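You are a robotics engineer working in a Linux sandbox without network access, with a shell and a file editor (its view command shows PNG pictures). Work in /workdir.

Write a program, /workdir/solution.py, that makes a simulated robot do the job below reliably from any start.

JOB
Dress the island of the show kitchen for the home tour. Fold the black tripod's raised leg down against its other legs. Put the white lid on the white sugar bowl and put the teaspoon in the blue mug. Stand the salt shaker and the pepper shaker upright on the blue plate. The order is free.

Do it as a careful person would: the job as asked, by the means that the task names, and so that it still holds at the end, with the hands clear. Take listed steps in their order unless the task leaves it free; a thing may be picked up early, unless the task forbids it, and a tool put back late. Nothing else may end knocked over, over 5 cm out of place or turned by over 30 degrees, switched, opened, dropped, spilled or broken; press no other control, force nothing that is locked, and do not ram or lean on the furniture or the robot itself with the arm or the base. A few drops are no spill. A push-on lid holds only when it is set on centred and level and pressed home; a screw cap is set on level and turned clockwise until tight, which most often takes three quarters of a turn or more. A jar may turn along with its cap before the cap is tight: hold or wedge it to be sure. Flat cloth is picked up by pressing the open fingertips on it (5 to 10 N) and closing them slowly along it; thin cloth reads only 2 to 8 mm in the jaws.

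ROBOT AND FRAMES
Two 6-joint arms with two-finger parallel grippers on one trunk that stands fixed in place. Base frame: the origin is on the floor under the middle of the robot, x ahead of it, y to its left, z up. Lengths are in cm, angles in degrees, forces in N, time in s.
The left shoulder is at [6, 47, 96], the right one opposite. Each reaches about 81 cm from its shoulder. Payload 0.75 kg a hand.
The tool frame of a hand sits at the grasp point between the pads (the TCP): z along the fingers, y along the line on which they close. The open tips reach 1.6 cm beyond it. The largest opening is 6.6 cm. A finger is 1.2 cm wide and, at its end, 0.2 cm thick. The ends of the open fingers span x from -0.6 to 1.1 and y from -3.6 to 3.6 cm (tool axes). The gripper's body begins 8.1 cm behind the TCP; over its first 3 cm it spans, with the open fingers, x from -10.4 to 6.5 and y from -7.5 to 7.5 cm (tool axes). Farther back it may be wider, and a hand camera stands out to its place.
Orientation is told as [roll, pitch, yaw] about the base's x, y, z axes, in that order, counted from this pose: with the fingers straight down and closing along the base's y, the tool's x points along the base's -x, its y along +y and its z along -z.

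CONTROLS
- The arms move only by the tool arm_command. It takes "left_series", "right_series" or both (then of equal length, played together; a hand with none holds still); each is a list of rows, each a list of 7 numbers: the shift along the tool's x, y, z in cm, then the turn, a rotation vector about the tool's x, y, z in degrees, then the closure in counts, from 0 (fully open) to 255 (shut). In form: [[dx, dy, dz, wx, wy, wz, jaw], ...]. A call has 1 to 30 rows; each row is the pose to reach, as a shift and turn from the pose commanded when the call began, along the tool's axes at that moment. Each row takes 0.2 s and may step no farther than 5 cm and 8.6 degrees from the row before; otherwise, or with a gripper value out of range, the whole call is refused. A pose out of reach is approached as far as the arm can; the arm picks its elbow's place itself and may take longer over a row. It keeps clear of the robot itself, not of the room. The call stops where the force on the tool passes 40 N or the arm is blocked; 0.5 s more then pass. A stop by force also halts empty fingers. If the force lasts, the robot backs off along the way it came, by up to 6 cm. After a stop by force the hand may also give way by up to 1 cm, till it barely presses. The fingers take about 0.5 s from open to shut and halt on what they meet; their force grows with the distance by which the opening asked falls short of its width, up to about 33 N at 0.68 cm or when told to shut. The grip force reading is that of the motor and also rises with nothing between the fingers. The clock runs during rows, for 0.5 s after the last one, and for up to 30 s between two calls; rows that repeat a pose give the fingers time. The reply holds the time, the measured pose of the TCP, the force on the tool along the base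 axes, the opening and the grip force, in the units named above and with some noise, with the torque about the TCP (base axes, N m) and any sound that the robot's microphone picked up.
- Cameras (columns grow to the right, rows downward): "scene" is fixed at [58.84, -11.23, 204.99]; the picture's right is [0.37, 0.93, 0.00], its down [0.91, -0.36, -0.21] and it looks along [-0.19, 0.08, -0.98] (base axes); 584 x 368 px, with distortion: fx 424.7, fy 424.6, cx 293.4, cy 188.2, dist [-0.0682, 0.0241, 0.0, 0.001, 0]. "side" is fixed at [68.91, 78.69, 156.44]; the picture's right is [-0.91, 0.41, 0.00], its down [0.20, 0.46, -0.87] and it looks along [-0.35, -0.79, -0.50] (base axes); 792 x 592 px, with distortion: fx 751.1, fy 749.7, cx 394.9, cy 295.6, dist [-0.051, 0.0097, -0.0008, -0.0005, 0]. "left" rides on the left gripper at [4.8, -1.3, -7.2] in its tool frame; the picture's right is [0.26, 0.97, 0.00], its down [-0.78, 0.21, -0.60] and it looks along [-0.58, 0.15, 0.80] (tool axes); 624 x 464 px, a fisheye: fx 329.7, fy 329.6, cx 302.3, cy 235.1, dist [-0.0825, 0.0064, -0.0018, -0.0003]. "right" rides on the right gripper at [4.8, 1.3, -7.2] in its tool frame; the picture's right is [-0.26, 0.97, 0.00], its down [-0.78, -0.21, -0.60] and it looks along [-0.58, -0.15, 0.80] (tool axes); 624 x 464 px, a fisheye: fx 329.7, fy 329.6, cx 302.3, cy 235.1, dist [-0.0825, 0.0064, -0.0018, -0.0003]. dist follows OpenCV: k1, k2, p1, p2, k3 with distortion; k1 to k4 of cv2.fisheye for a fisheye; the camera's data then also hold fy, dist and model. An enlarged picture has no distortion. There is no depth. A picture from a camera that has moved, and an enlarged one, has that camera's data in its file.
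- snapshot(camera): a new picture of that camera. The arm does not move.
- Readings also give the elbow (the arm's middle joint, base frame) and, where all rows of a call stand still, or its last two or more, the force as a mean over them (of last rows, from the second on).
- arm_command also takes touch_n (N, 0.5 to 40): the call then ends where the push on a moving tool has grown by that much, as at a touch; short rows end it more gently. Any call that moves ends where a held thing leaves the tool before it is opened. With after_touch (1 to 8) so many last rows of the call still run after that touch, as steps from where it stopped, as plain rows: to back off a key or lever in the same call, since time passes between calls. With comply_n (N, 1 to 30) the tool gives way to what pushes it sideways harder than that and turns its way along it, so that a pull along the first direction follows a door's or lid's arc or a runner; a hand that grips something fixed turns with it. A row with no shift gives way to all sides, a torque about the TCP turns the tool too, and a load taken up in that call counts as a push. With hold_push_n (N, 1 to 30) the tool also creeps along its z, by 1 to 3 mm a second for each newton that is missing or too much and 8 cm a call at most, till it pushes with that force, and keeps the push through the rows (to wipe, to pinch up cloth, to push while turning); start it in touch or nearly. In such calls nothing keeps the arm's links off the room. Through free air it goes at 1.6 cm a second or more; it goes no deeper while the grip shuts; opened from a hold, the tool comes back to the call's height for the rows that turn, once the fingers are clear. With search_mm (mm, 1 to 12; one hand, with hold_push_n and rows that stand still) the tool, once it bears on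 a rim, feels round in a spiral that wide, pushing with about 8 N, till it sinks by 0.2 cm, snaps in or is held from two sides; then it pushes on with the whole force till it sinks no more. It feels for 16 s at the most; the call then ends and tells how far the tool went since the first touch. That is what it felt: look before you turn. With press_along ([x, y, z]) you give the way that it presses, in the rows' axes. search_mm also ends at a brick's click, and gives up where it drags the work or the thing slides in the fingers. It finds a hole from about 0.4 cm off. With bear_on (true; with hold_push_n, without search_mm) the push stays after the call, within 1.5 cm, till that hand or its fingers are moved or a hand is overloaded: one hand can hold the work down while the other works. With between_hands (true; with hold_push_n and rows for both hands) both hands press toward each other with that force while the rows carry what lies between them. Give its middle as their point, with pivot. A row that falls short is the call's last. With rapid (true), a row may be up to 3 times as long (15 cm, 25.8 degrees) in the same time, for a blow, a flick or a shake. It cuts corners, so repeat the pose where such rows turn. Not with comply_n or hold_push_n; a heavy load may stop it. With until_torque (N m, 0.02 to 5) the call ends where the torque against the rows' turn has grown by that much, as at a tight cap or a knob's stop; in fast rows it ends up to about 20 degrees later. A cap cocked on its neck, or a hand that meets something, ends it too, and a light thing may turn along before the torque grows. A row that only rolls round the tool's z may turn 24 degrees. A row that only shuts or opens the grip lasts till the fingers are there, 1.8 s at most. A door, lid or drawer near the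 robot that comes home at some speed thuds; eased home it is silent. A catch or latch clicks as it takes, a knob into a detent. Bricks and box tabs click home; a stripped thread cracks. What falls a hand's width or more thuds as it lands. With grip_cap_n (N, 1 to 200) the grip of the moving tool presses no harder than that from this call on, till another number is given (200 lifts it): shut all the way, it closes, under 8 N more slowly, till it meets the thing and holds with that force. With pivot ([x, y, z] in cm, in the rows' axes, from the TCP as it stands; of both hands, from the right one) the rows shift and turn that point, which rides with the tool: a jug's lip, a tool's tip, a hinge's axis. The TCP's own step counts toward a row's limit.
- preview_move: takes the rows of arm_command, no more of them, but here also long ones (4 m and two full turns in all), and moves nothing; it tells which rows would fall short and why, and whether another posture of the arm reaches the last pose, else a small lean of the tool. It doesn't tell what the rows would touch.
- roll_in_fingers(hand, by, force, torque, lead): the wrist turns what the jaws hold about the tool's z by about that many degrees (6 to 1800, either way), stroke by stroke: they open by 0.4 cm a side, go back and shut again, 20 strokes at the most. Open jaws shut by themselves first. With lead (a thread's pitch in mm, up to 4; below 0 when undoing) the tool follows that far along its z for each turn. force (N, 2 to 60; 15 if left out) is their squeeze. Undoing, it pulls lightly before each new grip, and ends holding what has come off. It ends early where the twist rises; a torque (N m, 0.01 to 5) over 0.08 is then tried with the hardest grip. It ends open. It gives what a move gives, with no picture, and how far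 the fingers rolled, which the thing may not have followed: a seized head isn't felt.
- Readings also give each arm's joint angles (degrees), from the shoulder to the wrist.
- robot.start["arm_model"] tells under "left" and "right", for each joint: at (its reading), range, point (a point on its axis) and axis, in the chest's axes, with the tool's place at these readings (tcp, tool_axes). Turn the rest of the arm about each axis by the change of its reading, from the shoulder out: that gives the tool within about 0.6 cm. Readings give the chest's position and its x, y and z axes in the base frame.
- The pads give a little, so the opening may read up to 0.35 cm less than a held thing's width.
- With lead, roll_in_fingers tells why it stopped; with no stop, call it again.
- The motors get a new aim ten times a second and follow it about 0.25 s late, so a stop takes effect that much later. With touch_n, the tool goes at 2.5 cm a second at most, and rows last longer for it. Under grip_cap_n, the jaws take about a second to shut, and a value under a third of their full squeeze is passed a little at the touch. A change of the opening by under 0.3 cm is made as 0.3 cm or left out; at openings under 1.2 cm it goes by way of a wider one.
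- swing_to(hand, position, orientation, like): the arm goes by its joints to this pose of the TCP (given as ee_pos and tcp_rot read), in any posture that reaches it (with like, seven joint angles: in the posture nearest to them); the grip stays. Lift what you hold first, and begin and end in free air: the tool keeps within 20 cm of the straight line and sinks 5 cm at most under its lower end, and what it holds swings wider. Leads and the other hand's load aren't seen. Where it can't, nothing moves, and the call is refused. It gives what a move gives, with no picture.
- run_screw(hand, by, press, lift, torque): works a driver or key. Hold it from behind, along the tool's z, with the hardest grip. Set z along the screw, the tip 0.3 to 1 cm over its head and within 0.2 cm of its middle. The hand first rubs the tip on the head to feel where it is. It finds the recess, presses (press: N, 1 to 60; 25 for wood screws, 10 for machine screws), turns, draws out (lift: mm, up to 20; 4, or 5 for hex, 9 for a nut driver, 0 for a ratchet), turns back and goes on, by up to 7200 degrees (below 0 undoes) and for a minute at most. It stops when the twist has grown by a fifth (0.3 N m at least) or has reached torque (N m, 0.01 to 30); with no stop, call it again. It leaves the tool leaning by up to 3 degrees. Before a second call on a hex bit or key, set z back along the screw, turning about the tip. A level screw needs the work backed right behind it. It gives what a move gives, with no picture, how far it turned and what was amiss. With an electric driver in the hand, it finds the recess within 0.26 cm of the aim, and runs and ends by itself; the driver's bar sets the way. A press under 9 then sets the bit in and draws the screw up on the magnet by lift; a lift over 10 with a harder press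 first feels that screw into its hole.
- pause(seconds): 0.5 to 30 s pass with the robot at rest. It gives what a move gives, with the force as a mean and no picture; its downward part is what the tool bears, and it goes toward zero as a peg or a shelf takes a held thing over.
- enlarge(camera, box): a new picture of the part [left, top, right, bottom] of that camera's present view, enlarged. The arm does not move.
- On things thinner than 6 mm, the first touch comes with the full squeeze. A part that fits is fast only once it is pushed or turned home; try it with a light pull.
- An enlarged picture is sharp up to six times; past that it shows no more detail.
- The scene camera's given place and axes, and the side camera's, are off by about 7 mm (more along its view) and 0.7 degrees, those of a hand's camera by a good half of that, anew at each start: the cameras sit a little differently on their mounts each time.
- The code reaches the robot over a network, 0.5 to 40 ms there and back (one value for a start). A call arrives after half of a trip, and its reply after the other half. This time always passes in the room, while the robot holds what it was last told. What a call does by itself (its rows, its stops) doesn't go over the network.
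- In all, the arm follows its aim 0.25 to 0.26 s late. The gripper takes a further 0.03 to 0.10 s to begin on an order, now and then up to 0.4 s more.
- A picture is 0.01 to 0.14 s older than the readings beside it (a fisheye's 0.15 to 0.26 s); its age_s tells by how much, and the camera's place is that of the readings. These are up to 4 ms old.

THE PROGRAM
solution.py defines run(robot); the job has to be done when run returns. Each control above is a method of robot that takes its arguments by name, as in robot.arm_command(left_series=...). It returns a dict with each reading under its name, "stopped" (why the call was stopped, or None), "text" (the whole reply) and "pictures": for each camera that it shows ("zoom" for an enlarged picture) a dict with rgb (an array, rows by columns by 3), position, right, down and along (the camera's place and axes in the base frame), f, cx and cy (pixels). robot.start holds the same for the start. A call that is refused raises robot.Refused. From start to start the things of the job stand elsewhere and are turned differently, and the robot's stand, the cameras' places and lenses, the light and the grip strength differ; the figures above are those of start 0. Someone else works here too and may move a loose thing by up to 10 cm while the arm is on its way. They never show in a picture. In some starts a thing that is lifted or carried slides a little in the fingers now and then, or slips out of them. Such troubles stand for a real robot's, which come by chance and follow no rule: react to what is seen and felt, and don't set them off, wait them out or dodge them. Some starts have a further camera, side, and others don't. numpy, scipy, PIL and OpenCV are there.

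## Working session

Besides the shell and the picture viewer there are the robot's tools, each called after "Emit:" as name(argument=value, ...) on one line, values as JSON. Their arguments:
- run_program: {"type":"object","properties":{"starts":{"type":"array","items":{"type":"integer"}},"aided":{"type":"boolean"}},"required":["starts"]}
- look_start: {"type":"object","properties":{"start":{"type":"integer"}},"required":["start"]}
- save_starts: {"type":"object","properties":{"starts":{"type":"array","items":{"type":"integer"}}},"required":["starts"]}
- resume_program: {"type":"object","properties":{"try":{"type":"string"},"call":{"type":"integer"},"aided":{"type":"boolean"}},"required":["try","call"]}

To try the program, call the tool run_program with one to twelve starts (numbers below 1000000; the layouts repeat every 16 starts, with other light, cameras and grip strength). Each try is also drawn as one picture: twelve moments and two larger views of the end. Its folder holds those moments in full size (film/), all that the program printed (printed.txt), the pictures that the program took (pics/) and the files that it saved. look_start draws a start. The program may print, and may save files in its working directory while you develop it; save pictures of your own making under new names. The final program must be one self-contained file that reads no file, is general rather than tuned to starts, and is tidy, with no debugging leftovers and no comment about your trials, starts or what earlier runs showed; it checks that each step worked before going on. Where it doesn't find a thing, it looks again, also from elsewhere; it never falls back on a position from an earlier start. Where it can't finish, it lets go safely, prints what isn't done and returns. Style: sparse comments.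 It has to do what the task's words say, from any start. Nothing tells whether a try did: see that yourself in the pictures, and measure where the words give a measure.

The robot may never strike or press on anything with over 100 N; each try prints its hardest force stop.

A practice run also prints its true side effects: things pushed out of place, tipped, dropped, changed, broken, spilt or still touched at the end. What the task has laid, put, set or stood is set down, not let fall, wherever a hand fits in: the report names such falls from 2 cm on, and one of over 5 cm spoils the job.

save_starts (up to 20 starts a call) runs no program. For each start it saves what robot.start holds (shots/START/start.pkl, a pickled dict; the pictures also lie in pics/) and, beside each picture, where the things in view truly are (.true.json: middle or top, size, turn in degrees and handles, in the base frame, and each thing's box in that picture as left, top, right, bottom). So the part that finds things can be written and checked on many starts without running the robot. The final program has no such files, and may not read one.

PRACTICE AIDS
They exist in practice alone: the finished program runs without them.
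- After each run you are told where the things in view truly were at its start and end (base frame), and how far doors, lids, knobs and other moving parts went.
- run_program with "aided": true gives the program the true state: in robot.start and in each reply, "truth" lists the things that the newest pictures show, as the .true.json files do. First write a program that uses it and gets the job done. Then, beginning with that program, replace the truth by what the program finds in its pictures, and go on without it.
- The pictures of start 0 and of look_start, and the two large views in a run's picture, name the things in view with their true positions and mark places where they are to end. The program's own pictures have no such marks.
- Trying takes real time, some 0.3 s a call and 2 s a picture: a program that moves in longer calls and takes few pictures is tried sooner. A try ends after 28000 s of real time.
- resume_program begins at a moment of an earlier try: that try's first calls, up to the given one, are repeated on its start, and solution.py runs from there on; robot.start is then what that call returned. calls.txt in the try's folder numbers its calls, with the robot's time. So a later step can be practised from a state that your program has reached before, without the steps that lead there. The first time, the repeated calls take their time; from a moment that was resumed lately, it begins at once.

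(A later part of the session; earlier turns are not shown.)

Emit:
run_program(starts=[0,1,2,3,4,7,12,13])

```text
start 0: the program ran to its end; ended at 1059 s after 415 calls; force stops 0; side effects: none; picture: runs/022_start0/film.png
truly, at the start (base frame, cm): third tripod leg middle [38.1, -17.3, 102.1], turned to 45.0 degrees (shut 0.0, open 52.0); sugar bowl lid middle [36.6, -29.8, 93.3], turned 167.0 degrees; sugar bowl middle [54.8, -27.6, 94.7], turned 173.0 degrees; teaspoon middle [42.0, -42.8, 92.2], turned -65.0 degrees; mug blue top [53.1, -45.0, 92.2], turned -94.0 degrees; pepper shaker middle [38.8, 6.7, 95.9], turned -53.0 degrees; side plate top [65.4, 3.2, 92.1], turned 18.0 degrees; salt shaker middle [47.6, 23.3, 95.9], turned -103.0 degrees; second tripod leg middle [35.8, -17.8, 92.8], turned to 2.2 degrees (shut 0.0, open 52.0); first tripod leg middle [35.4, -13.5, 93.0], turned to 7.7 degrees (shut 0.0, open 52.0); phone tripod middle [54.1, -14.0, 94.8], turned 97.0 degrees; tripod extension middle [59.0, -13.5, 95.1], slid to 0.0 (shut 0.0, open 15.0); mug middle [53.0, -46.8, 96.2], turned -94.0 degrees
truly, at the end (base frame, cm): third tripod leg middle [35.5, -16.6, 95.3], turned to -0.0 degrees (shut 0.0, open 52.0); sugar bowl lid middle [36.6, -29.8, 93.3], turned 167.0 degrees; sugar bowl middle [54.8, -27.6, 94.7], turned 173.0 degrees; teaspoon middle [42.0, -42.8, 92.2], turned -65.0 degrees; mug blue top [53.1, -45.0, 92.2], turned -94.0 degrees; pepper shaker middle [66.9, 5.6, 96.5], turned -11.0 degrees; side plate top [65.4, 3.2, 92.1], turned 18.0 degrees; salt shaker middle [62.8, 1.7, 96.5], turned -174.0 degrees; mug middle [53.0, -46.8, 96.2], turned -94.0 degrees
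truly, parts that move: third tripod leg turns from 0 (shut) to 52 (open) degrees: 45 at the start, -0 to 45 on the way, -0 at the end; second tripod leg turns from 0 (shut) to 52 (open) degrees: 2.2 at the start, 1.2 to 2.2 on the way, 1.2 at the end; first tripod leg turns from 0 (shut) to 52 (open) degrees: 7.7 at the start, 7.6 to 7.7 on the way, 7.6 at the end; tripod extension slides from 0 (shut) to 150 (open) mm: 0 at the start, 0 to 0.1 on the way, 0.1 at the end; dial turns from 0 (shut) to 355 (open) degrees: 0 at the start, 0 to 0 on the way, 0 at the end; tripod thumb screw turns from 0 (shut) to 120 (open) degrees: 0 at the start, 0 to 0 on the way, 0 at the end; phone clamp jaw slides from 0 (shut) to 28 (open) mm: -0 at the start, -0 to -0 on the way, -0 at the end; tripod head turns from 0 (shut) to 85 (open) degrees: 85 at the start, 85 to 85 on the way, 85 at the end
the left arm stopped: stopped in row 11 (left hand): the held thing left the tool; the commanded pose is now the measured one
Trying to stand a toppled shaker up: the left arm stopped: stopped in row 13 (left hand): the held thing left the tool; the commanded pose is now the measured one
Not done: put the lid on the bowl; put the teaspoon in the mug

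start 1: the program ran to its end; ended at 779 s after 358 calls; force stops 0; side effects: none; picture: runs/022_start1/film.png
truly, at the start (base frame, cm): third tripod leg middle [33.1, -2.3, 102.1], turned to 45.0 degrees (shut 0.0, open 52.0); sugar bowl lid middle [35.0, -10.2, 93.3], turned -102.0 degrees; sugar bowl middle [65.8, -13.4, 94.7], turned -162.0 degrees; teaspoon middle [38.6, -25.4, 92.2], turned -60.0 degrees; pepper shaker middle [31.2, 17.7, 95.9], turned 135.0 degrees; side plate top [62.7, 28.7, 92.1], turned 133.0 degrees; salt shaker middle [42.2, 34.9, 95.9], turned 15.0 degrees; mug middle [42.0, -40.2, 96.2], turned -92.0 degrees; dial middle [57.5, -50.0, 96.3], turned to 0.0 degrees (shut 0.0, open 355.0); kitchen timer middle [57.5, -50.0, 93.2], turned -90.0 degrees; price card middle [57.5, -66.0, 96.2], turned -93.0 degrees; slice of bread middle [63.3, -33.5, 92.8]; toaster cancel button middle [67.5, -50.0, 95.3], slid to -0.0 (shut 0.0, open 0.2); side plate middle [63.4, -33.5, 92.5], turned -90.0 degrees; toaster browning dial middle [67.2, -56.0, 95.3], turned to 100.0 degrees (shut 0.0, open 250.0); side plate middle [62.7, 28.7, 92.5], turned 133.0 degrees
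truly, at the end (base frame, cm): third tripod leg middle [30.5, -1.5, 95.2], turned to -0.0 degrees (shut 0.0, open 52.0); sugar bowl lid middle [35.0, -10.2, 93.3], turned -102.0 degrees; sugar bowl middle [65.8, -13.4, 94.7], turned -162.0 degrees; teaspoon middle [38.6, -25.4, 92.2], turned -60.0 degrees; mug blue top [42.0, -38.4, 92.2], turned -92.0 degrees; pepper shaker middle [62.7, 25.9, 96.5], turned -125.0 degrees; side plate top [62.7, 28.7, 92.1], turned 133.0 degrees; salt shaker middle [61.4, 31.3, 96.5], turned 11.0 degrees; mug middle [42.0, -40.2, 96.2], turned -92.0 degrees; price card middle [57.5, -66.0, 96.2], turned -93.0 degrees; dial middle [57.5, -50.0, 96.3], turned to 0.0 degrees (shut 0.0, open 355.0)
truly, parts that move: third tripod leg turns from 0 (shut) to 52 (open) degrees: 45 at the start, -0 to 45 on the way, -0 at the end; dial turns from 0 (shut) to 355 (open) degrees: 0 at the start, 0 to 0 on the way, 0 at the end; toaster cancel button slides from 0 (shut) to 2 (open) mm: -0 at the start, -0 to -0 on the way, -0 at the end; toaster browning dial turns from 0 (shut) to 250 (open) degrees: 100 at the start, 100 to 100 on the way, 100 at the end; tripod extension slides from 0 (shut) to 150 (open) mm: 0 at the start, 0 to 0.1 on the way, 0 at the end; tripod thumb screw turns from 0 (shut) to 120 (open) degrees: 0 at the start, 0 to 0 on the way, 0 at the end; first tripod leg turns from 0 (shut) to 52 (open) degrees: 7.7 at the start, 7.2 to 7.7 on the way, 7.3 at the end; phone clamp jaw slides from 0 (shut) to 28 (open) mm: -0 at the start, -0 to -0 on the way, -0 at the end
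Not done: put the lid on the bowl; put the teaspoon in the mug

start 2: the program ran to its end; ended at 813 s after 398 calls; force stops 0; side effects: none; picture: runs/022_start2/film.png
truly, at the start (base frame, cm): third tripod leg middle [43.1, -2.3, 102.1], turned to 45.0 degrees (shut 0.0, open 52.0); sugar bowl lid middle [56.6, -13.0, 93.3], turned -152.0 degrees; sugar bowl middle [71.5, -12.8, 94.7], turned -53.0 degrees; teaspoon middle [42.9, -12.2, 92.2], turned 44.0 degrees; pepper shaker middle [48.7, 17.5, 95.9], turned 35.0 degrees; side plate top [66.2, 27.5, 92.1], turned -161.0 degrees; salt shaker middle [48.2, 27.2, 95.9], turned 127.0 degrees; mug middle [49.0, -34.8, 96.2], turned 149.0 degrees; dial middle [67.5, -50.0, 96.3], turned to 0.0 degrees (shut 0.0, open 355.0); kitchen timer middle [67.5, -50.0, 93.2], turned -90.0 degrees
truly, at the end (base frame, cm): third tripod leg middle [40.5, -1.6, 95.3], turned to -0.0 degrees (shut 0.0, open 52.0); sugar bowl lid middle [56.6, -13.0, 93.3], turned -152.0 degrees; sugar bowl middle [71.5, -12.8, 94.7], turned -53.0 degrees; teaspoon middle [42.9, -12.2, 92.2], turned 44.0 degrees; mug blue top [50.5, -35.7, 92.2], turned 149.0 degrees; pepper shaker middle [67.8, 30.2, 96.5], turned 25.0 degrees; side plate top [66.2, 27.5, 92.1], turned -161.0 degrees; salt shaker middle [63.7, 26.1, 96.5], turned 152.0 degrees
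truly, parts that move: third tripod leg turns from 0 (shut) to 52 (open) degrees: 45 at the start, -0 to 45 on the way, -0 at the end; dial turns from 0 (shut) to 355 (open) degrees: 0 at the start, 0 to 0 on the way, 0 at the end; first tripod leg turns from 0 (shut) to 52 (open) degrees: 7.7 at the start, 7.7 to 7.7 on the way, 7.7 at the end; second tripod leg turns from 0 (shut) to 52 (open) degrees: 2.2 at the start, 1.3 to 2.2 on the way, 1.3 at the end; tripod extension slides from 0 (shut) to 150 (open) mm: 0 at the start, 0 to 0.1 on the way, 0.1 at the end; tripod thumb screw turns from 0 (shut) to 120 (open) degrees: 0 at the start, 0 to 0 on the way, 0 at the end; phone clamp jaw slides from 0 (shut) to 28 (open) mm: -0 at the start, -0 to -0 on the way, -0 at the end; tripod head turns from 0 (shut) to 85 (open) degrees: 85 at the start, 85 to 85 on the way, 85 at the end
Not done: put the lid on the bowl; put the teaspoon in the mug

start 3: the program ran to its end; ended at 813 s after 379 calls; force stops 0; side effects: pepper shaker tipped; pepper shaker was let fall 3 cm into its place; picture: runs/022_start3/film.png
truly, at the start (base frame, cm): third tripod leg middle [33.1, 7.7, 102.1], turned to 45.0 degrees (shut 0.0, open 52.0); sugar bowl lid middle [44.3, -8.6, 93.3], turned 86.0 degrees; sugar bowl middle [58.4, -4.4, 94.7], turned 122.0 degrees; teaspoon middle [31.9, -11.2, 92.2], turned -89.0 degrees; mug blue top [45.8, -27.3, 92.2], turned 145.0 degrees; pepper shaker middle [45.7, 36.5, 95.9], turned 72.0 degrees; side plate top [63.0, 28.4, 92.1], turned -89.0 degrees; salt shaker middle [44.9, 45.6, 95.9], turned 50.0 degrees; first tripod leg middle [30.4, 11.5, 93.0], turned to 7.7 degrees (shut 0.0, open 52.0); second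 tripod leg middle [30.8, 7.2, 92.8], turned to 2.2 degrees (shut 0.0, open 52.0); mug middle [44.3, -26.3, 96.2], turned 145.0 degrees; dial middle [57.5, -40.0, 96.3], turned to 0.0 degrees (shut 0.0, open 355.0); phone tripod middle [49.1, 11.0, 94.8], turned 97.0 degrees; price card middle [57.5, -56.0, 96.2], turned -93.0 degrees; kitchen timer middle [57.5, -40.0, 93.2], turned -90.0 degrees; tripod extension middle [54.0, 11.5, 95.1], slid to 0.0 (shut 0.0, open 15.0)
truly, at the end (base frame, cm): third tripod leg middle [30.5, 8.4, 95.2], turned to -0.0 degrees (shut 0.0, open 52.0); sugar bowl lid middle [44.3, -8.6, 93.3], turned 86.0 degrees; sugar bowl middle [58.4, -4.4, 94.7], turned 122.0 degrees; teaspoon middle [31.9, -11.2, 92.2], turned -89.0 degrees; mug blue top [45.8, -27.3, 92.2], turned 145.0 degrees; pepper shaker middle [66.5, 31.3, 94.0], turned -154.0 degrees; side plate top [63.0, 28.4, 92.1], turned -89.0 degrees; salt shaker middle [64.5, 25.9, 96.5], turned 15.0 degrees; price card middle [57.5, -56.0, 96.2], turned -93.0 degrees
truly, parts that move: third tripod leg turns from 0 (shut) to 52 (open) degrees: 45 at the start, -0 to 45 on the way, -0 at the end; first tripod leg turns from 0 (shut) to 52 (open) degrees: 7.7 at the start, 7.4 to 8.2 on the way, 7.4 at the end; second tripod leg turns from 0 (shut) to 52 (open) degrees: 2.2 at the start, 0.4 to 2.2 on the way, 0.4 at the end; dial turns from 0 (shut) to 355 (open) degrees: 0 at the start, 0 to 0 on the way, 0 at the end; tripod extension slides from 0 (shut) to 150 (open) mm: 0 at the start, 0 to 0.1 on the way, 0.1 at the end; toaster browning dial turns from 0 (shut) to 250 (open) degrees: 100 at the start, 100 to 100 on the way, 100 at the end; toaster cancel button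 slides from 0 (shut) to 2 (open) mm: -0 at the start, -0 to -0 on the way, -0 at the end; tripod thumb screw turns from 0 (shut) to 120 (open) degrees: 0 at the start, 0 to 0 on the way, 0 at the end
Trying to stand a toppled shaker up: no safe way found to carry the shaker
Trying to stand a toppled shaker up: no safe way found to carry the shaker
Trying to stand a toppled shaker up: no safe way found to carry the shaker
Trying to stand a toppled shaker up: no safe way found to carry the shaker
Not done: put the lid on the bowl; put the teaspoon in the mug; stand a toppled shaker up; stand the second shaker on the plate

start 4: the program ran to its end; ended at 597 s after 205 calls; force stops 0; side effects: salt shaker tipped; pepper shaker tipped; pepper shaker was let fall 3 cm into its place; salt shaker was let fall 3 cm into its place; picture: runs/022_start4/film.png
truly, at the start (base frame, cm): third tripod leg middle [43.1, -12.3, 102.1], turned to 45.0 degrees (shut 0.0, open 52.0); sugar bowl lid middle [54.9, -22.1, 93.3], turned 86.0 degrees; sugar bowl middle [71.6, -26.6, 94.7], turned 11.0 degrees; teaspoon middle [42.6, -32.7, 92.2], turned -79.0 degrees; mug blue top [54.7, -38.7, 92.2], turned -60.0 degrees; pepper shaker middle [46.7, 6.7, 95.9], turned 39.0 degrees; side plate top [66.1, 11.4, 92.1], turned -111.0 degrees; salt shaker middle [47.8, 26.2, 95.9], turned -112.0 degrees; second tripod leg middle [40.8, -12.8, 92.8], turned to 2.2 degrees (shut 0.0, open 52.0); first tripod leg middle [40.4, -8.5, 93.0], turned to 7.7 degrees (shut 0.0, open 52.0); mug middle [55.6, -40.2, 96.2], turned -60.0 degrees; phone tripod middle [59.1, -9.0, 94.8], turned 97.0 degrees
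truly, at the end (base frame, cm): third tripod leg middle [40.5, -11.6, 95.3], turned to -0.0 degrees (shut 0.0, open 52.0); sugar bowl lid middle [54.9, -22.1, 93.3], turned 86.0 degrees; sugar bowl middle [71.6, -26.6, 94.7], turned 11.0 degrees; teaspoon middle [42.6, -32.7, 92.2], turned -79.0 degrees; mug blue top [54.7, -38.7, 92.2], turned -60.0 degrees; pepper shaker middle [52.4, 5.6, 93.3], turned 91.0 degrees; side plate top [66.1, 11.4, 92.1], turned -111.0 degrees; salt shaker middle [55.2, 18.9, 93.4], turned -87.0 degrees
truly, parts that move: third tripod leg turns from 0 (shut) to 52 (open) degrees: 45 at the start, -0 to 45 on the way, -0 at the end; second tripod leg turns from 0 (shut) to 52 (open) degrees: 2.2 at the start, 1.3 to 2.2 on the way, 1.3 at the end; first tripod leg turns from 0 (shut) to 52 (open) degrees: 7.7 at the start, 7.6 to 7.7 on the way, 7.6 at the end; tripod extension slides from 0 (shut) to 150 (open) mm: 0 at the start, 0 to 0 on the way, 0 at the end; tripod thumb screw turns from 0 (shut) to 120 (open) degrees: 0 at the start, 0 to 0 on the way, 0 at the end; phone clamp jaw slides from 0 (shut) to 28 (open) mm: -0 at the start, -0 to -0 on the way, -0 at the end; tripod head turns from 0 (shut) to 85 (open) degrees: 85 at the start, 85 to 85 on the way, 85 at the end; dial turns from 0 (shut) to 355 (open) degrees: 0 at the start, 0 to 0 on the way, 0 at the end
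Trying to stand a toppled shaker up: no safe way found to carry the shaker
Trying to stand a toppled shaker up: no safe way found to carry the shaker
Trying to stand a toppled shaker up: no safe way found to carry the shaker
Trying to stand a toppled shaker up: no safe way found to carry the shaker
Trying to stand a toppled shaker up: no safe way found to carry the shaker
Not done: put the lid on the bowl; put the teaspoon in the mug; stand a toppled shaker up; stand the first shaker on the plate; stand the second shaker on the plate

start 7: the program ran to its end; ended at 863 s after 334 calls; force stops 0; side effects: side plate was pushed out of place; picture: runs/022_start7/film.png
truly, at the start (base frame, cm): third tripod leg middle [38.1, 2.7, 102.1], turned to 45.0 degrees (shut 0.0, open 52.0); sugar bowl lid middle [55.7, -9.6, 93.3], turned -1.0 degrees; sugar bowl middle [70.5, -9.9, 94.7], turned 163.0 degrees; teaspoon middle [37.9, -6.1, 92.2], turned -117.0 degrees; mug blue top [51.3, -25.6, 92.2], turned -116.0 degrees; pepper shaker middle [43.9, 23.8, 95.9], turned 72.0 degrees; side plate top [62.4, 30.2, 92.1], turned 8.0 degrees; salt shaker middle [36.2, 24.9, 95.9], turned -59.0 degrees; mug middle [50.5, -27.2, 96.2], turned -116.0 degrees; dial middle [62.5, -45.0, 96.3], turned to 0.0 degrees (shut 0.0, open 355.0); kitchen timer middle [62.5, -45.0, 93.2], turned -90.0 degrees; price card middle [62.5, -61.0, 96.2], turned -93.0 degrees; side plate middle [62.4, 30.2, 92.5], turned 8.0 degrees
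truly, at the end (base frame, cm): third tripod leg middle [35.5, 3.4, 95.2], turned to -0.0 degrees (shut 0.0, open 52.0); sugar bowl lid middle [55.7, -9.6, 93.3], turned -1.0 degrees; sugar bowl middle [70.5, -9.9, 94.7], turned 163.0 degrees; teaspoon middle [42.8, -7.1, 92.2], turned -113.0 degrees; mug blue top [51.3, -25.6, 92.2], turned -116.0 degrees; pepper shaker middle [73.3, 32.4, 96.5], turned 33.0 degrees; side plate top [75.5, 31.0, 92.1], turned -4.0 degrees; salt shaker middle [75.7, 28.0, 96.5], turned -101.0 degrees
truly, parts that move: third tripod leg turns from 0 (shut) to 52 (open) degrees: 45 at the start, -0 to 45 on the way, -0 at the end; dial turns from 0 (shut) to 355 (open) degrees: 0 at the start, 0 to 0 on the way, 0 at the end; first tripod leg turns from 0 (shut) to 52 (open) degrees: 7.7 at the start, 7.7 to 8 on the way, 7.7 at the end; tripod extension slides from 0 (shut) to 150 (open) mm: 0 at the start, 0 to 0.1 on the way, 0.1 at the end; second tripod leg turns from 0 (shut) to 52 (open) degrees: 2.2 at the start, 0.8 to 2.2 on the way, 0.8 at the end; tripod thumb screw turns from 0 (shut) to 120 (open) degrees: 0 at the start, 0 to 0 on the way, 0 at the end; phone clamp jaw slides from 0 (shut) to 28 (open) mm: -0 at the start, -0 to -0 on the way, -0 at the end; tripod head turns from 0 (shut) to 85 (open) degrees: 85 at the start, 85 to 85 on the way, 85 at the end
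Not done: put the lid on the bowl; put the teaspoon in the mug

start 12: the program ran to its end; ended at 580 s after 239 calls; force stops 0; side effects: salt shaker tipped; pepper shaker tipped; pepper shaker was let fall 3 cm into its place; salt shaker was let fall 3 cm into its place; picture: runs/022_start12/film.png
truly, at the start (base frame, cm): third tripod leg middle [33.1, 17.7, 102.1], turned to 45.0 degrees (shut 0.0, open 52.0); sugar bowl lid middle [36.4, 8.8, 93.3], turned -47.0 degrees; sugar bowl middle [66.3, 8.1, 94.7], turned -58.0 degrees; teaspoon middle [32.8, -12.3, 92.2], turned 69.0 degrees; mug blue top [45.0, -8.7, 92.2], turned -102.0 degrees; pepper shaker middle [31.1, 35.1, 95.9], turned 104.0 degrees; side plate top [53.6, 49.5, 92.1], turned -48.0 degrees; salt shaker middle [34.3, 46.4, 95.9], turned -102.0 degrees; first tripod leg middle [30.4, 21.5, 93.0], turned to 7.7 degrees (shut 0.0, open 52.0); second tripod leg middle [30.8, 17.2, 92.8], turned to 2.2 degrees (shut 0.0, open 52.0); phone tripod middle [49.1, 21.0, 94.8], turned 97.0 degrees; price card middle [57.5, -46.0, 96.2], turned -93.0 degrees; tripod extension middle [54.0, 21.5, 95.1], slid to 0.0 (shut 0.0, open 15.0); dial middle [57.5, -30.0, 96.3], turned to 0.0 degrees (shut 0.0, open 355.0); kitchen timer middle [57.5, -30.0, 93.2], turned -90.0 degrees; lid middle [70.0, -53.0, 112.5], turned -90.0 degrees
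truly, at the end (base frame, cm): third tripod leg middle [30.5, 18.4, 95.2], turned to -0.0 degrees (shut 0.0, open 52.0); sugar bowl lid middle [36.4, 8.8, 93.3], turned -47.0 degrees; sugar bowl middle [66.3, 8.1, 94.7], turned -58.0 degrees; teaspoon middle [32.8, -12.3, 92.2], turned 69.0 degrees; mug blue top [45.0, -8.7, 92.2], turned -102.0 degrees; pepper shaker middle [53.8, 45.3, 94.0], turned 134.0 degrees; side plate top [53.6, 49.5, 92.1], turned -48.0 degrees; salt shaker middle [43.7, 57.4, 93.4], turned -60.0 degrees; mobile phone middle [38.0, -88.0, 91.9], turned -90.0 degrees; side plate middle [53.6, 49.5, 92.5], turned -48.0 degrees; price card middle [57.5, -46.0, 96.2], turned -93.0 degrees
truly, parts that move: third tripod leg turns from 0 (shut) to 52 (open) degrees: 45 at the start, -0 to 45 on the way, -0 at the end; first tripod leg turns from 0 (shut) to 52 (open) degrees: 7.7 at the start, 7.6 to 7.7 on the way, 7.7 at the end; second tripod leg turns from 0 (shut) to 52 (open) degrees: 2.2 at the start, 1 to 2.2 on the way, 1 at the end; tripod extension slides from 0 (shut) to 150 (open) mm: 0 at the start, 0 to 0.1 on the way, 0.1 at the end; dial turns from 0 (shut) to 355 (open) degrees: 0 at the start, 0 to 0 on the way, 0 at the end; toaster browning dial turns from 0 (shut) to 250 (open) degrees: 100 at the start, 100 to 100 on the way, 100 at the end; tripod thumb screw turns from 0 (shut) to 120 (open) degrees: 0 at the start, 0 to 0 on the way, 0 at the end; phone clamp jaw slides from 0 (shut) to 28 (open) mm: -0 at the start, -0 to -0 on the way, -0 at the end
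Trying to stand a toppled shaker up: no safe way found to carry the shaker
Trying to stand a toppled shaker up: no safe way found to carry the shaker
Trying to stand a toppled shaker up: no safe way found to carry the shaker
Trying to stand a toppled shaker up: no safe way found to carry the shaker
Trying to stand a toppled shaker up: no safe way found to carry the shaker
Not done: put the lid on the bowl; put the teaspoon in the mug; stand a toppled shaker up; stand the first shaker on the plate; stand the second shaker on the plate

start 13: the program ran to its end; ended at 604 s after 246 calls; force stops 0; side effects: salt shaker tipped; pepper shaker tipped; salt shaker was let fall 3 cm into its place; picture: runs/022_start13/film.png
truly, at the start (base frame, cm): third tripod leg middle [33.1, -12.3, 102.1], turned to 45.0 degrees (shut 0.0, open 52.0); sugar bowl lid middle [41.5, -20.6, 93.3], turned -116.0 degrees; sugar bowl middle [54.2, -22.0, 94.7], turned -162.0 degrees; teaspoon middle [34.2, -33.1, 92.2], turned 27.0 degrees; mug blue top [44.9, -47.1, 92.2], turned -62.0 degrees; pepper shaker middle [34.8, 4.8, 95.9], turned 39.0 degrees; side plate top [57.0, 6.9, 92.1], turned -11.0 degrees; salt shaker middle [51.3, 24.4, 95.9], turned 122.0 degrees; second tripod leg middle [30.8, -12.8, 92.8], turned to 2.2 degrees (shut 0.0, open 52.0); first tripod leg middle [30.4, -8.5, 93.0], turned to 7.7 degrees (shut 0.0, open 52.0); phone tripod middle [49.1, -9.0, 94.8], turned 97.0 degrees; mug middle [45.7, -48.7, 96.2], turned -62.0 degrees; tripod extension middle [54.0, -8.5, 95.1], slid to 0.0 (shut 0.0, open 15.0)
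truly, at the end (base frame, cm): third tripod leg middle [30.5, -11.5, 95.2], turned to -0.0 degrees (shut 0.0, open 52.0); sugar bowl lid middle [41.5, -20.6, 93.3], turned -116.0 degrees; sugar bowl middle [54.2, -22.0, 94.7], turned -162.0 degrees; teaspoon middle [34.2, -33.1, 92.2], turned 27.0 degrees; mug blue top [44.9, -47.1, 92.2], turned -62.0 degrees; pepper shaker middle [55.7, 3.1, 94.0], turned -77.0 degrees; side plate top [57.0, 6.9, 92.1], turned -11.0 degrees; salt shaker middle [49.6, 34.1, 93.3], turned 179.0 degrees; mug middle [45.7, -48.7, 96.2], turned -62.0 degrees; dial middle [57.5, -60.0, 96.3], turned to 0.0 degrees (shut 0.0, open 355.0); price card middle [57.5, -76.0, 96.2], turned -93.0 degrees; kitchen timer middle [57.5, -60.0, 93.2], turned -90.0 degrees
truly, parts that move: third tripod leg turns from 0 (shut) to 52 (open) degrees: 45 at the start, -0 to 45 on the way, -0 at the end; second tripod leg turns from 0 (shut) to 52 (open) degrees: 2.2 at the start, 1.2 to 2.2 on the way, 1.2 at the end; first tripod leg turns from 0 (shut) to 52 (open) degrees: 7.7 at the start, 7 to 7.7 on the way, 7 at the end; tripod extension slides from 0 (shut) to 150 (open) mm: 0 at the start, 0 to 0.1 on the way, 0 at the end; dial turns from 0 (shut) to 355 (open) degrees: 0 at the start, 0 to 0 on the way, 0 at the end; tripod thumb screw turns from 0 (shut) to 120 (open) degrees: 0 at the start, 0 to 0 on the way, 0 at the end; phone clamp jaw slides from 0 (shut) to 28 (open) mm: -0 at the start, -0 to -0 on the way, -0 at the end; tripod head turns from 0 (shut) to 85 (open) degrees: 85 at the start, 85 to 85 on the way, 85 at the end
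Trying to stand a toppled shaker up: no safe way found to carry the shaker
Trying to stand a toppled shaker up: no safe way found to carry the shaker
Trying to stand a toppled shaker up: no safe way found to carry the shaker
Trying to stand a toppled shaker up: no safe way found to carry the shaker
Trying to stand a toppled shaker up: no safe way found to carry the shaker
Not done: put the lid on the bowl; put the teaspoon in the mug; stand a toppled shaker up; stand the first shaker on the plate; stand the second shaker on the plate
```

```bash
cd /workdir; ls runs | tail -30; ls dev; wc -l dev/src/*
```

```text
020_start54
020_start55
020_start56
020_start57
020_start58
020_start59
020_start60
020_start61
020_start62
020_start63
020_start64
020_start65
021_start0
021_start1
021_start12
021_start13
021_start2
021_start3
021_start4
021_start5
021_start7
021_start9
022_start0
022_start1
022_start12
022_start13
022_start2
022_start3
022_start4
022_start7
__pycache__
base.py
build.sh
design.py
ed.py
fit1.py
fit2.py
hand.py
lib.py
lying.py
m.png
m2.png
map.png
mont.py
old_route.py
reg.py
reg1.py
scenes0.png
scenes1.png
src
src_v14
src_v16
src_v17
src_v18
t_a.py
t_all.py
t_cal.py
t_cal2.py
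t_cal3.py
t_cal4.py
t_cal5.py
t_cal6.py
t_calib.py
t_cap.py
t_cap2.py
t_close.py
t_fold.py
t_lid5.py
t_log.py
t_meas.py
t_open.py
t_plan.py
t_sab.py
t_sp.py
t_stairs.py
t_things.py
t_tip.py
t_tipall.py
t_tiponly.py
t_tmp.py
t_tmp2.py
t_top.py
t_top2.py
t_top3.py
t_top4.py
t_trip.py
t_trip2.py
tab.py
th0.pkl
th1.pkl
th10.pkl
th11.pkl
th12.pkl
th13.pkl
th14.pkl
th15.pkl
th2.pkl
th3.pkl
th4.pkl
th5.pkl
th6.pkl
th7.pkl
th8.pkl
th9.pkl
things.pkl
  313 dev/src/10_geometry.py
  256 dev/src/15_shapes.py
  283 dev/src/20_arm.py
  126 dev/src/30_route.py
  248 dev/src/40_survey.py
  296 dev/src/50_plan.py
  434 dev/src/60_job.py
 1956 total
```

```bash
cd /workdir; ls runs/022_start7; grep -v "follow\|jaw" runs/022_start7/log.txt | grep -v SURVEY | cut -c1-200 | head -250
```

```text
cal.pkl
calls.txt
film
film.png
log.txt
pics
printed.txt
s001.jpg
s001.pkl
s008.jpg
s008.pkl
s015.jpg
s015.pkl
s020.jpg
s020.pkl
s033.jpg
s033.pkl
s046.jpg
s046.pkl
s061.jpg
s061.pkl
s074.jpg
s074.pkl
s093.jpg
s093.pkl
solution.py
v002.jpg
v002.pkl
v003.jpg
v003.pkl
v004.jpg
v004.pkl
v005.jpg
v005.pkl
v006.jpg
v006.pkl
v007.jpg
v007.pkl
v009.jpg
v009.pkl
v010.jpg
v010.pkl
v011.jpg
v011.pkl
v012.jpg
v012.pkl
v013.jpg
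v013.pkl
v014.jpg
v014.pkl
v016.jpg
v016.pkl
v017.jpg
v017.pkl
v018.jpg
v018.pkl
v019.jpg
v019.pkl
v021.jpg
v021.pkl
v022.jpg
v022.pkl
v023.jpg
v023.pkl
v024.jpg
v024.pkl
v025.jpg
v025.pkl
v026.jpg
v026.pkl
v027.jpg
v027.pkl
v028.jpg
v028.pkl
v029.jpg
v029.pkl
v030.jpg
v030.pkl
v031.jpg
v031.pkl
v032.jpg
v032.pkl
v034.jpg
v034.pkl
v035.jpg
v035.pkl
v036.jpg
v036.pkl
v037.jpg
v037.pkl
v038.jpg
v038.pkl
v039.jpg
v039.pkl
v040.jpg
v040.pkl
v041.jpg
v041.pkl
v042.jpg
v042.pkl
v043.jpg
v043.pkl
v044.jpg
v044.pkl
v045.jpg
v045.pkl
v047.jpg
v047.pkl
v048.jpg
v048.pkl
v049.jpg
v049.pkl
v050.jpg
v050.pkl
v051.jpg
v051.pkl
v052.jpg
v052.pkl
v053.jpg
v053.pkl
v054.jpg
v054.pkl
v055.jpg
v055.pkl
v056.jpg
v056.pkl
v057.jpg
v057.pkl
v058.jpg
v058.pkl
v059.jpg
v059.pkl
v060.jpg
v060.pkl
v062.jpg
v062.pkl
v063.jpg
v063.pkl
v064.jpg
v064.pkl
v065.jpg
v065.pkl
v066.jpg
v066.pkl
v067.jpg
v067.pkl
v068.jpg
v068.pkl
v069.jpg
v069.pkl
v070.jpg
v070.pkl
v071.jpg
v071.pkl
v072.jpg
v072.pkl
v073.jpg
v073.pkl
v075.jpg
v075.pkl
v076.jpg
v076.pkl
v077.jpg
v077.pkl
v078.jpg
v078.pkl
v079.jpg
v079.pkl
v080.jpg
v080.pkl
v081.jpg
v081.pkl
v082.jpg
v082.pkl
v083.jpg
v083.pkl
v084.jpg
v084.pkl
v085.jpg
v085.pkl
v086.jpg
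v086.pkl
v087.jpg
v087.pkl
v088.jpg
v088.pkl
v089.jpg
v089.pkl
v090.jpg
v090.pkl
v091.jpg
v091.pkl
v092.jpg
v092.pkl
 222/ 141 CALIBRATED [8, 8] [0.32 0.35]
 347/ 141 PLAN shaker None ('left', np.float64(0.2), 44)
 347/ 141 TIP [51.88 19.4  91.7 ] 180.0 False
 373/ 209   confirm shaker #2,3 [0.66 0.6 ] shift [-0.04  0.06] 0.0
 381/ 215   confirm shaker #4 [0.7] shift [0.04 0.  ] 0.0
 387/ 219   confirm shaker #5 [0.73] shift [-0. -0.] 0.0
 402/ 225   held shaker #6,7 [0.63 0.45] -> [0.74 0.51] moved [ 0.06 -0.06  0.01] turn 0.0 at [43.9  23.43 93.08] axis [ 0.01 -0.01  1.  ] gap 3.79
 403/ 225 DELIVER [51.88 19.4  93.4 ] 0.0 12
 493/ 256 PLAN shaker None ('left', np.float64(0.2), 54)
 493/ 256 TIP [47.61 30.54 91.7 ] -150.0 False
 523/ 297   confirm shaker #9,10 [0.69 0.8 ] shift [-0.04  0.06] 0.0
 528/ 301   confirm shaker #11 [0.67] shift [0.08 0.03] 0.0
 535/ 303   confirm shaker #12 [0.7] shift [-0.02  0.01] 0.0
 550/ 309   held shaker #13,14 [0.65 0.67] -> [0.75 0.77] moved [ 0.02 -0.06  0.04] turn 0.0 at [36.25 24.59 93.22] axis [ 0.   -0.01  1.  ] gap 3.76
 550/ 309 DELIVER [47.61 30.54 93.4 ] 0.0 11
 627/ 340 FOLD left
 658/ 386   confirm tripod #16 [0.67] shift [-0.01  0.01] 0.0
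 663/ 391   confirm tripod #17 [0.68] shift [-0.01 -0.  ] 0.0
 696/ 403   FOLDED True [-0.01 -0.3   1.41] #18,19 [0.75, 0.66, 0.64] tripod [44.76  4.58 91.5 ] 5.87
 758/ 416 PLAN shaker None ('left', np.float64(0.9), 34)
 799/ 452   confirm shaker #21,22 [0.64 0.8 ] shift [-0.16 -0.07] 0.8
 806/ 455   confirm shaker #23 [0.66] shift [ 0.   -0.01] 0.8
 813/ 458   confirm shaker #24 [0.62] shift [0. 0.] 0.0
 829/ 463   held shaker #25,26 [0.4 0.5] -> [0.64 0.55] moved [ 0.01 -0.11  0.14] turn 0.0 at [43.04 26.84 93.12] axis [-0.92 -0.38 -0.04] gap 3.76
 830/ 463 DELIVER [42.98 25.26 96.19] 0.1 37
 859/ 474   held shaker #27,28 [0.38 0.3 ] -> [0.59 0.4 ] moved [ 0.07 -0.08 -0.09] turn 0.0 at [42.95 25.31 97.67] axis [ 0.   -0.01  1.  ] gap 3.76
 877/ 479   held shaker #29,30 [0.53 0.42] -> [0.58 0.4 ] moved [-0.08 -0.01  0.  ] turn 0.0 at [42.87 25.25 97.23] axis [ 0. -0.  1.] gap 3.76
 898/ 485   held shaker #31,32 [0.53 0.34] -> [0.58 0.42] moved [0.04 0.03 0.01] turn 0.0 at [42.97 25.33 96.14] axis [0. 0. 1.] gap 3.76
 898/ 485   SET_DOWN True apart 0.09
1021/ 503 PLAN shaker None ('left', np.float64(2.2), 34)
1077/ 546   confirm shaker #34,35 [0.51 0.33] shift [-0.11 -0.28] 0.0
1088/ 553   confirm shaker #36 [0.48] shift [-0.1  -0.06] 0.5
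1100/ 558   confirm shaker #37 [0.4] shift [ 0.   -0.03] 0.8
1119/ 564   held shaker #38,39 [0.4  0.18] -> [0.51 0.19] moved [0.01 0.02 0.28] turn 0.0 at [46.91 14.39 93.2 ] axis [-1.    0.07 -0.03] gap 3.76
1120/ 564 DELIVER [46.17 13.27 96.19] 1.7 36
1147/ 576   held shaker #40,41 [0.38 0.33] -> [0.52 0.42] moved [-0.07 -0.15  0.  ] turn 0.0 at [45.91 13.18 97.81] axis [ 0.   -0.01  1.  ] gap 3.76
1165/ 580   held shaker #42,43 [0.47 0.38] -> [0.49 0.46] moved [ 0.02  0.09 -0.04] turn 0.0 at [46.06 13.35 97.12] axis [ 0.   -0.01  1.  ] gap 3.76
1186/ 586   held shaker #44,45 [0.38 0.38] -> [0.49 0.42] moved [ 0.04  0.01 -0.04] turn 0.0 at [46.22 13.32 95.99] axis [ 0. -0.  1.] gap 3.76
1186/ 586   SET_DOWN True apart 0.21
1321/ 619 PLAN shaker plate ('left', np.float64(1.6), 54)
1369/ 657   confirm shaker #47,48 [0.67 0.76] shift [-0.03  0.1 ] 0.0
1375/ 661   confirm shaker #49 [0.81] shift [ 0.1  -0.02] 0.0
1383/ 663   confirm shaker #50 [0.78] shift [-0.08 -0.06] 0.0
1401/ 669   held shaker #51,52 [0.5 0. ] -> [0.75 0.  ] moved [ 0.05 -0.07  0.02] turn 0.0 at [43.15 27.1  93.01] axis [0.01 0.01 1.  ] gap 3.77
1402/ 669 DELIVER [63.98 32.23 92.1 ] 1.9 19
1421/ 677   held shaker #53,54 [0.17 0.  ] -> [0.42 0.  ] moved [-0.55 -0.49 -2.55] turn 4.4 at [63.35 31.56 93.65] axis [0.05 0.05 1.  ] gap 3.15
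1421/ 677   SET_DOWN False apart 1.80
1421/ 677 DELIVER [63.98 32.23 92.1 ] 0.8 4
1434/ 681   held shaker #55,56 [0.31 0.  ] -> [0.79 0.  ] moved [ 0.1   0.31 -1.95] turn 1.7 at [64.16 32.6  94.43] axis [ 0.   -0.03  1.  ] gap 3.15
1434/ 681   SET_DOWN False apart 2.36
1434/ 681 DELIVER [63.98 27.21 92.1 ] 0.8 6
1446/ 685   held shaker #57,58 [0.72 0.  ] -> [0.75 0.  ] moved [ 0.02  0.03 -0.02] turn 0.0 at [64.02 27.26 95.4 ] axis [ 0.01 -0.    1.  ] gap 3.15
1447/ 685   confirm FAILED plate #59,60 [ 0.11 -0.04]
1511/ 685 DELIVER [75.66 27.46 92.1 ] 7.8 14
1575/ 732   held shaker #62,63 [0.74 0.69] -> [0.79 0.55] moved [-0.04  0.02  0.01] turn 0.0 at [75.77 27.65 96.81] axis [-0.01  0.    1.  ] gap 3.15
1576/ 732   confirm plate #64,65 [0.95 0.93] shift [ 0.02 -0.04] 0.0
1590/ 738   held shaker #66,67 [0.77 0.53] -> [0.82 0.57] moved [ 0.05 -0.02  0.02] turn 0.0 at [75.77 27.38 93.21] axis [-0.01  0.    1.  ] gap 3.15
1590/ 738   confirm plate #68,69 [0.9  0.92] shift [ 0.02 -0.04] 0.0
1603/ 744   held shaker #70,71 [0.43 0.53] -> [0.82 0.46] moved [-0.05  0.04 -0.06] turn 0.0 at [75.69 27.33 92.13] axis [-0.    0.01  1.  ] gap 3.15
1603/ 744   confirm plate #72,73 [0.92 0.91] shift [ 0.05 -0.03] 0.0
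1603/ 744   SET_DOWN True apart 0.14
1658/ 772 PLAN shaker plate ('left', np.float64(1.3), 61)
1688/ 800   confirm shaker #75,76 [0.64 0.55] shift [-0.04  0.05] 0.0
1693/ 803   confirm shaker #77 [0.76] shift [0.02 0.02] 0.0
1699/ 806   confirm shaker #78 [0.64] shift [ 0.   -0.01] 0.0
1714/ 812   held shaker #79,80 [0.57 0.63] -> [0.62 0.69] moved [ 0.02 -0.05  0.02] turn 0.0 at [47.16 14.72 93.11] axis [ 0.   -0.01  1.  ] gap 3.76
1714/ 812 DELIVER [73.19 31.82 92.1 ] 0.8 30
1743/ 831   held shaker #81,82 [0.61 0.78] -> [0.61 0.79] moved [ 0.01 -0.    0.  ] turn 0.0 at [73.22 32.21 95.97] axis [ 0.01 -0.    1.  ] gap 3.76
1743/ 831   confirm plate #83,84 [0.87 0.93] shift [-0.04 -0.05] 0.0
1753/ 836   held shaker #85,86 [0.58 0.7 ] -> [0.59 0.7 ] moved [-0.05 -0.02 -0.  ] turn 0.0 at [73.07 31.81 93.13] axis [0.01 0.   1.  ] gap 3.76
1753/ 836   confirm plate #87,88 [0.7 0.9] shift [-0.02 -0.04] 0.0
1765/ 841   held shaker #89,90 [0.57 0.72] -> [0.59 0.72] moved [ 0.    0.   -0.01] turn 0.0 at [73.28 31.87 92.18] axis [-0.  0.  1.] gap 3.76
1765/ 841   confirm plate #91,92 [0.6 0.9] shift [-0.02 -0.05] 0.0
1765/ 841   SET_DOWN True apart 0.13
1819/ 860 END 17:26:21 17:56:40
```

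```bash
cd /workdir; cat dev/mont.py; cat runs/022_start7/printed.txt | head; sed -n 655,700p runs/022_start7/calls.txt | cut -c1-220
```

```text
import sys,cv2,numpy as np
def mont(ims,out,cols=3,w=520):
    ims=[cv2.imread(i) if isinstance(i,str) else i for i in ims]
    ims=[cv2.resize(i,(w,int(i.shape[0]*w/i.shape[1])),interpolation=cv2.INTER_AREA) for i in ims]
    h=max(i.shape[0] for i in ims)
    ims=[cv2.copyMakeBorder(i,0,h-i.shape[0],0,0,0) for i in ims]
    while len(ims)%cols: ims.append(np.zeros_like(ims[0]))
    cv2.imwrite(out,np.vstack([np.hstack(ims[r:r+cols]) for r in range(0,len(ims),cols)]))
if __name__=='__main__':
    mont(sys.argv[4:],sys.argv[1],int(sys.argv[2]),int(sys.argv[3]))
Not done: put the lid on the bowl; put the teaspoon in the mug
```

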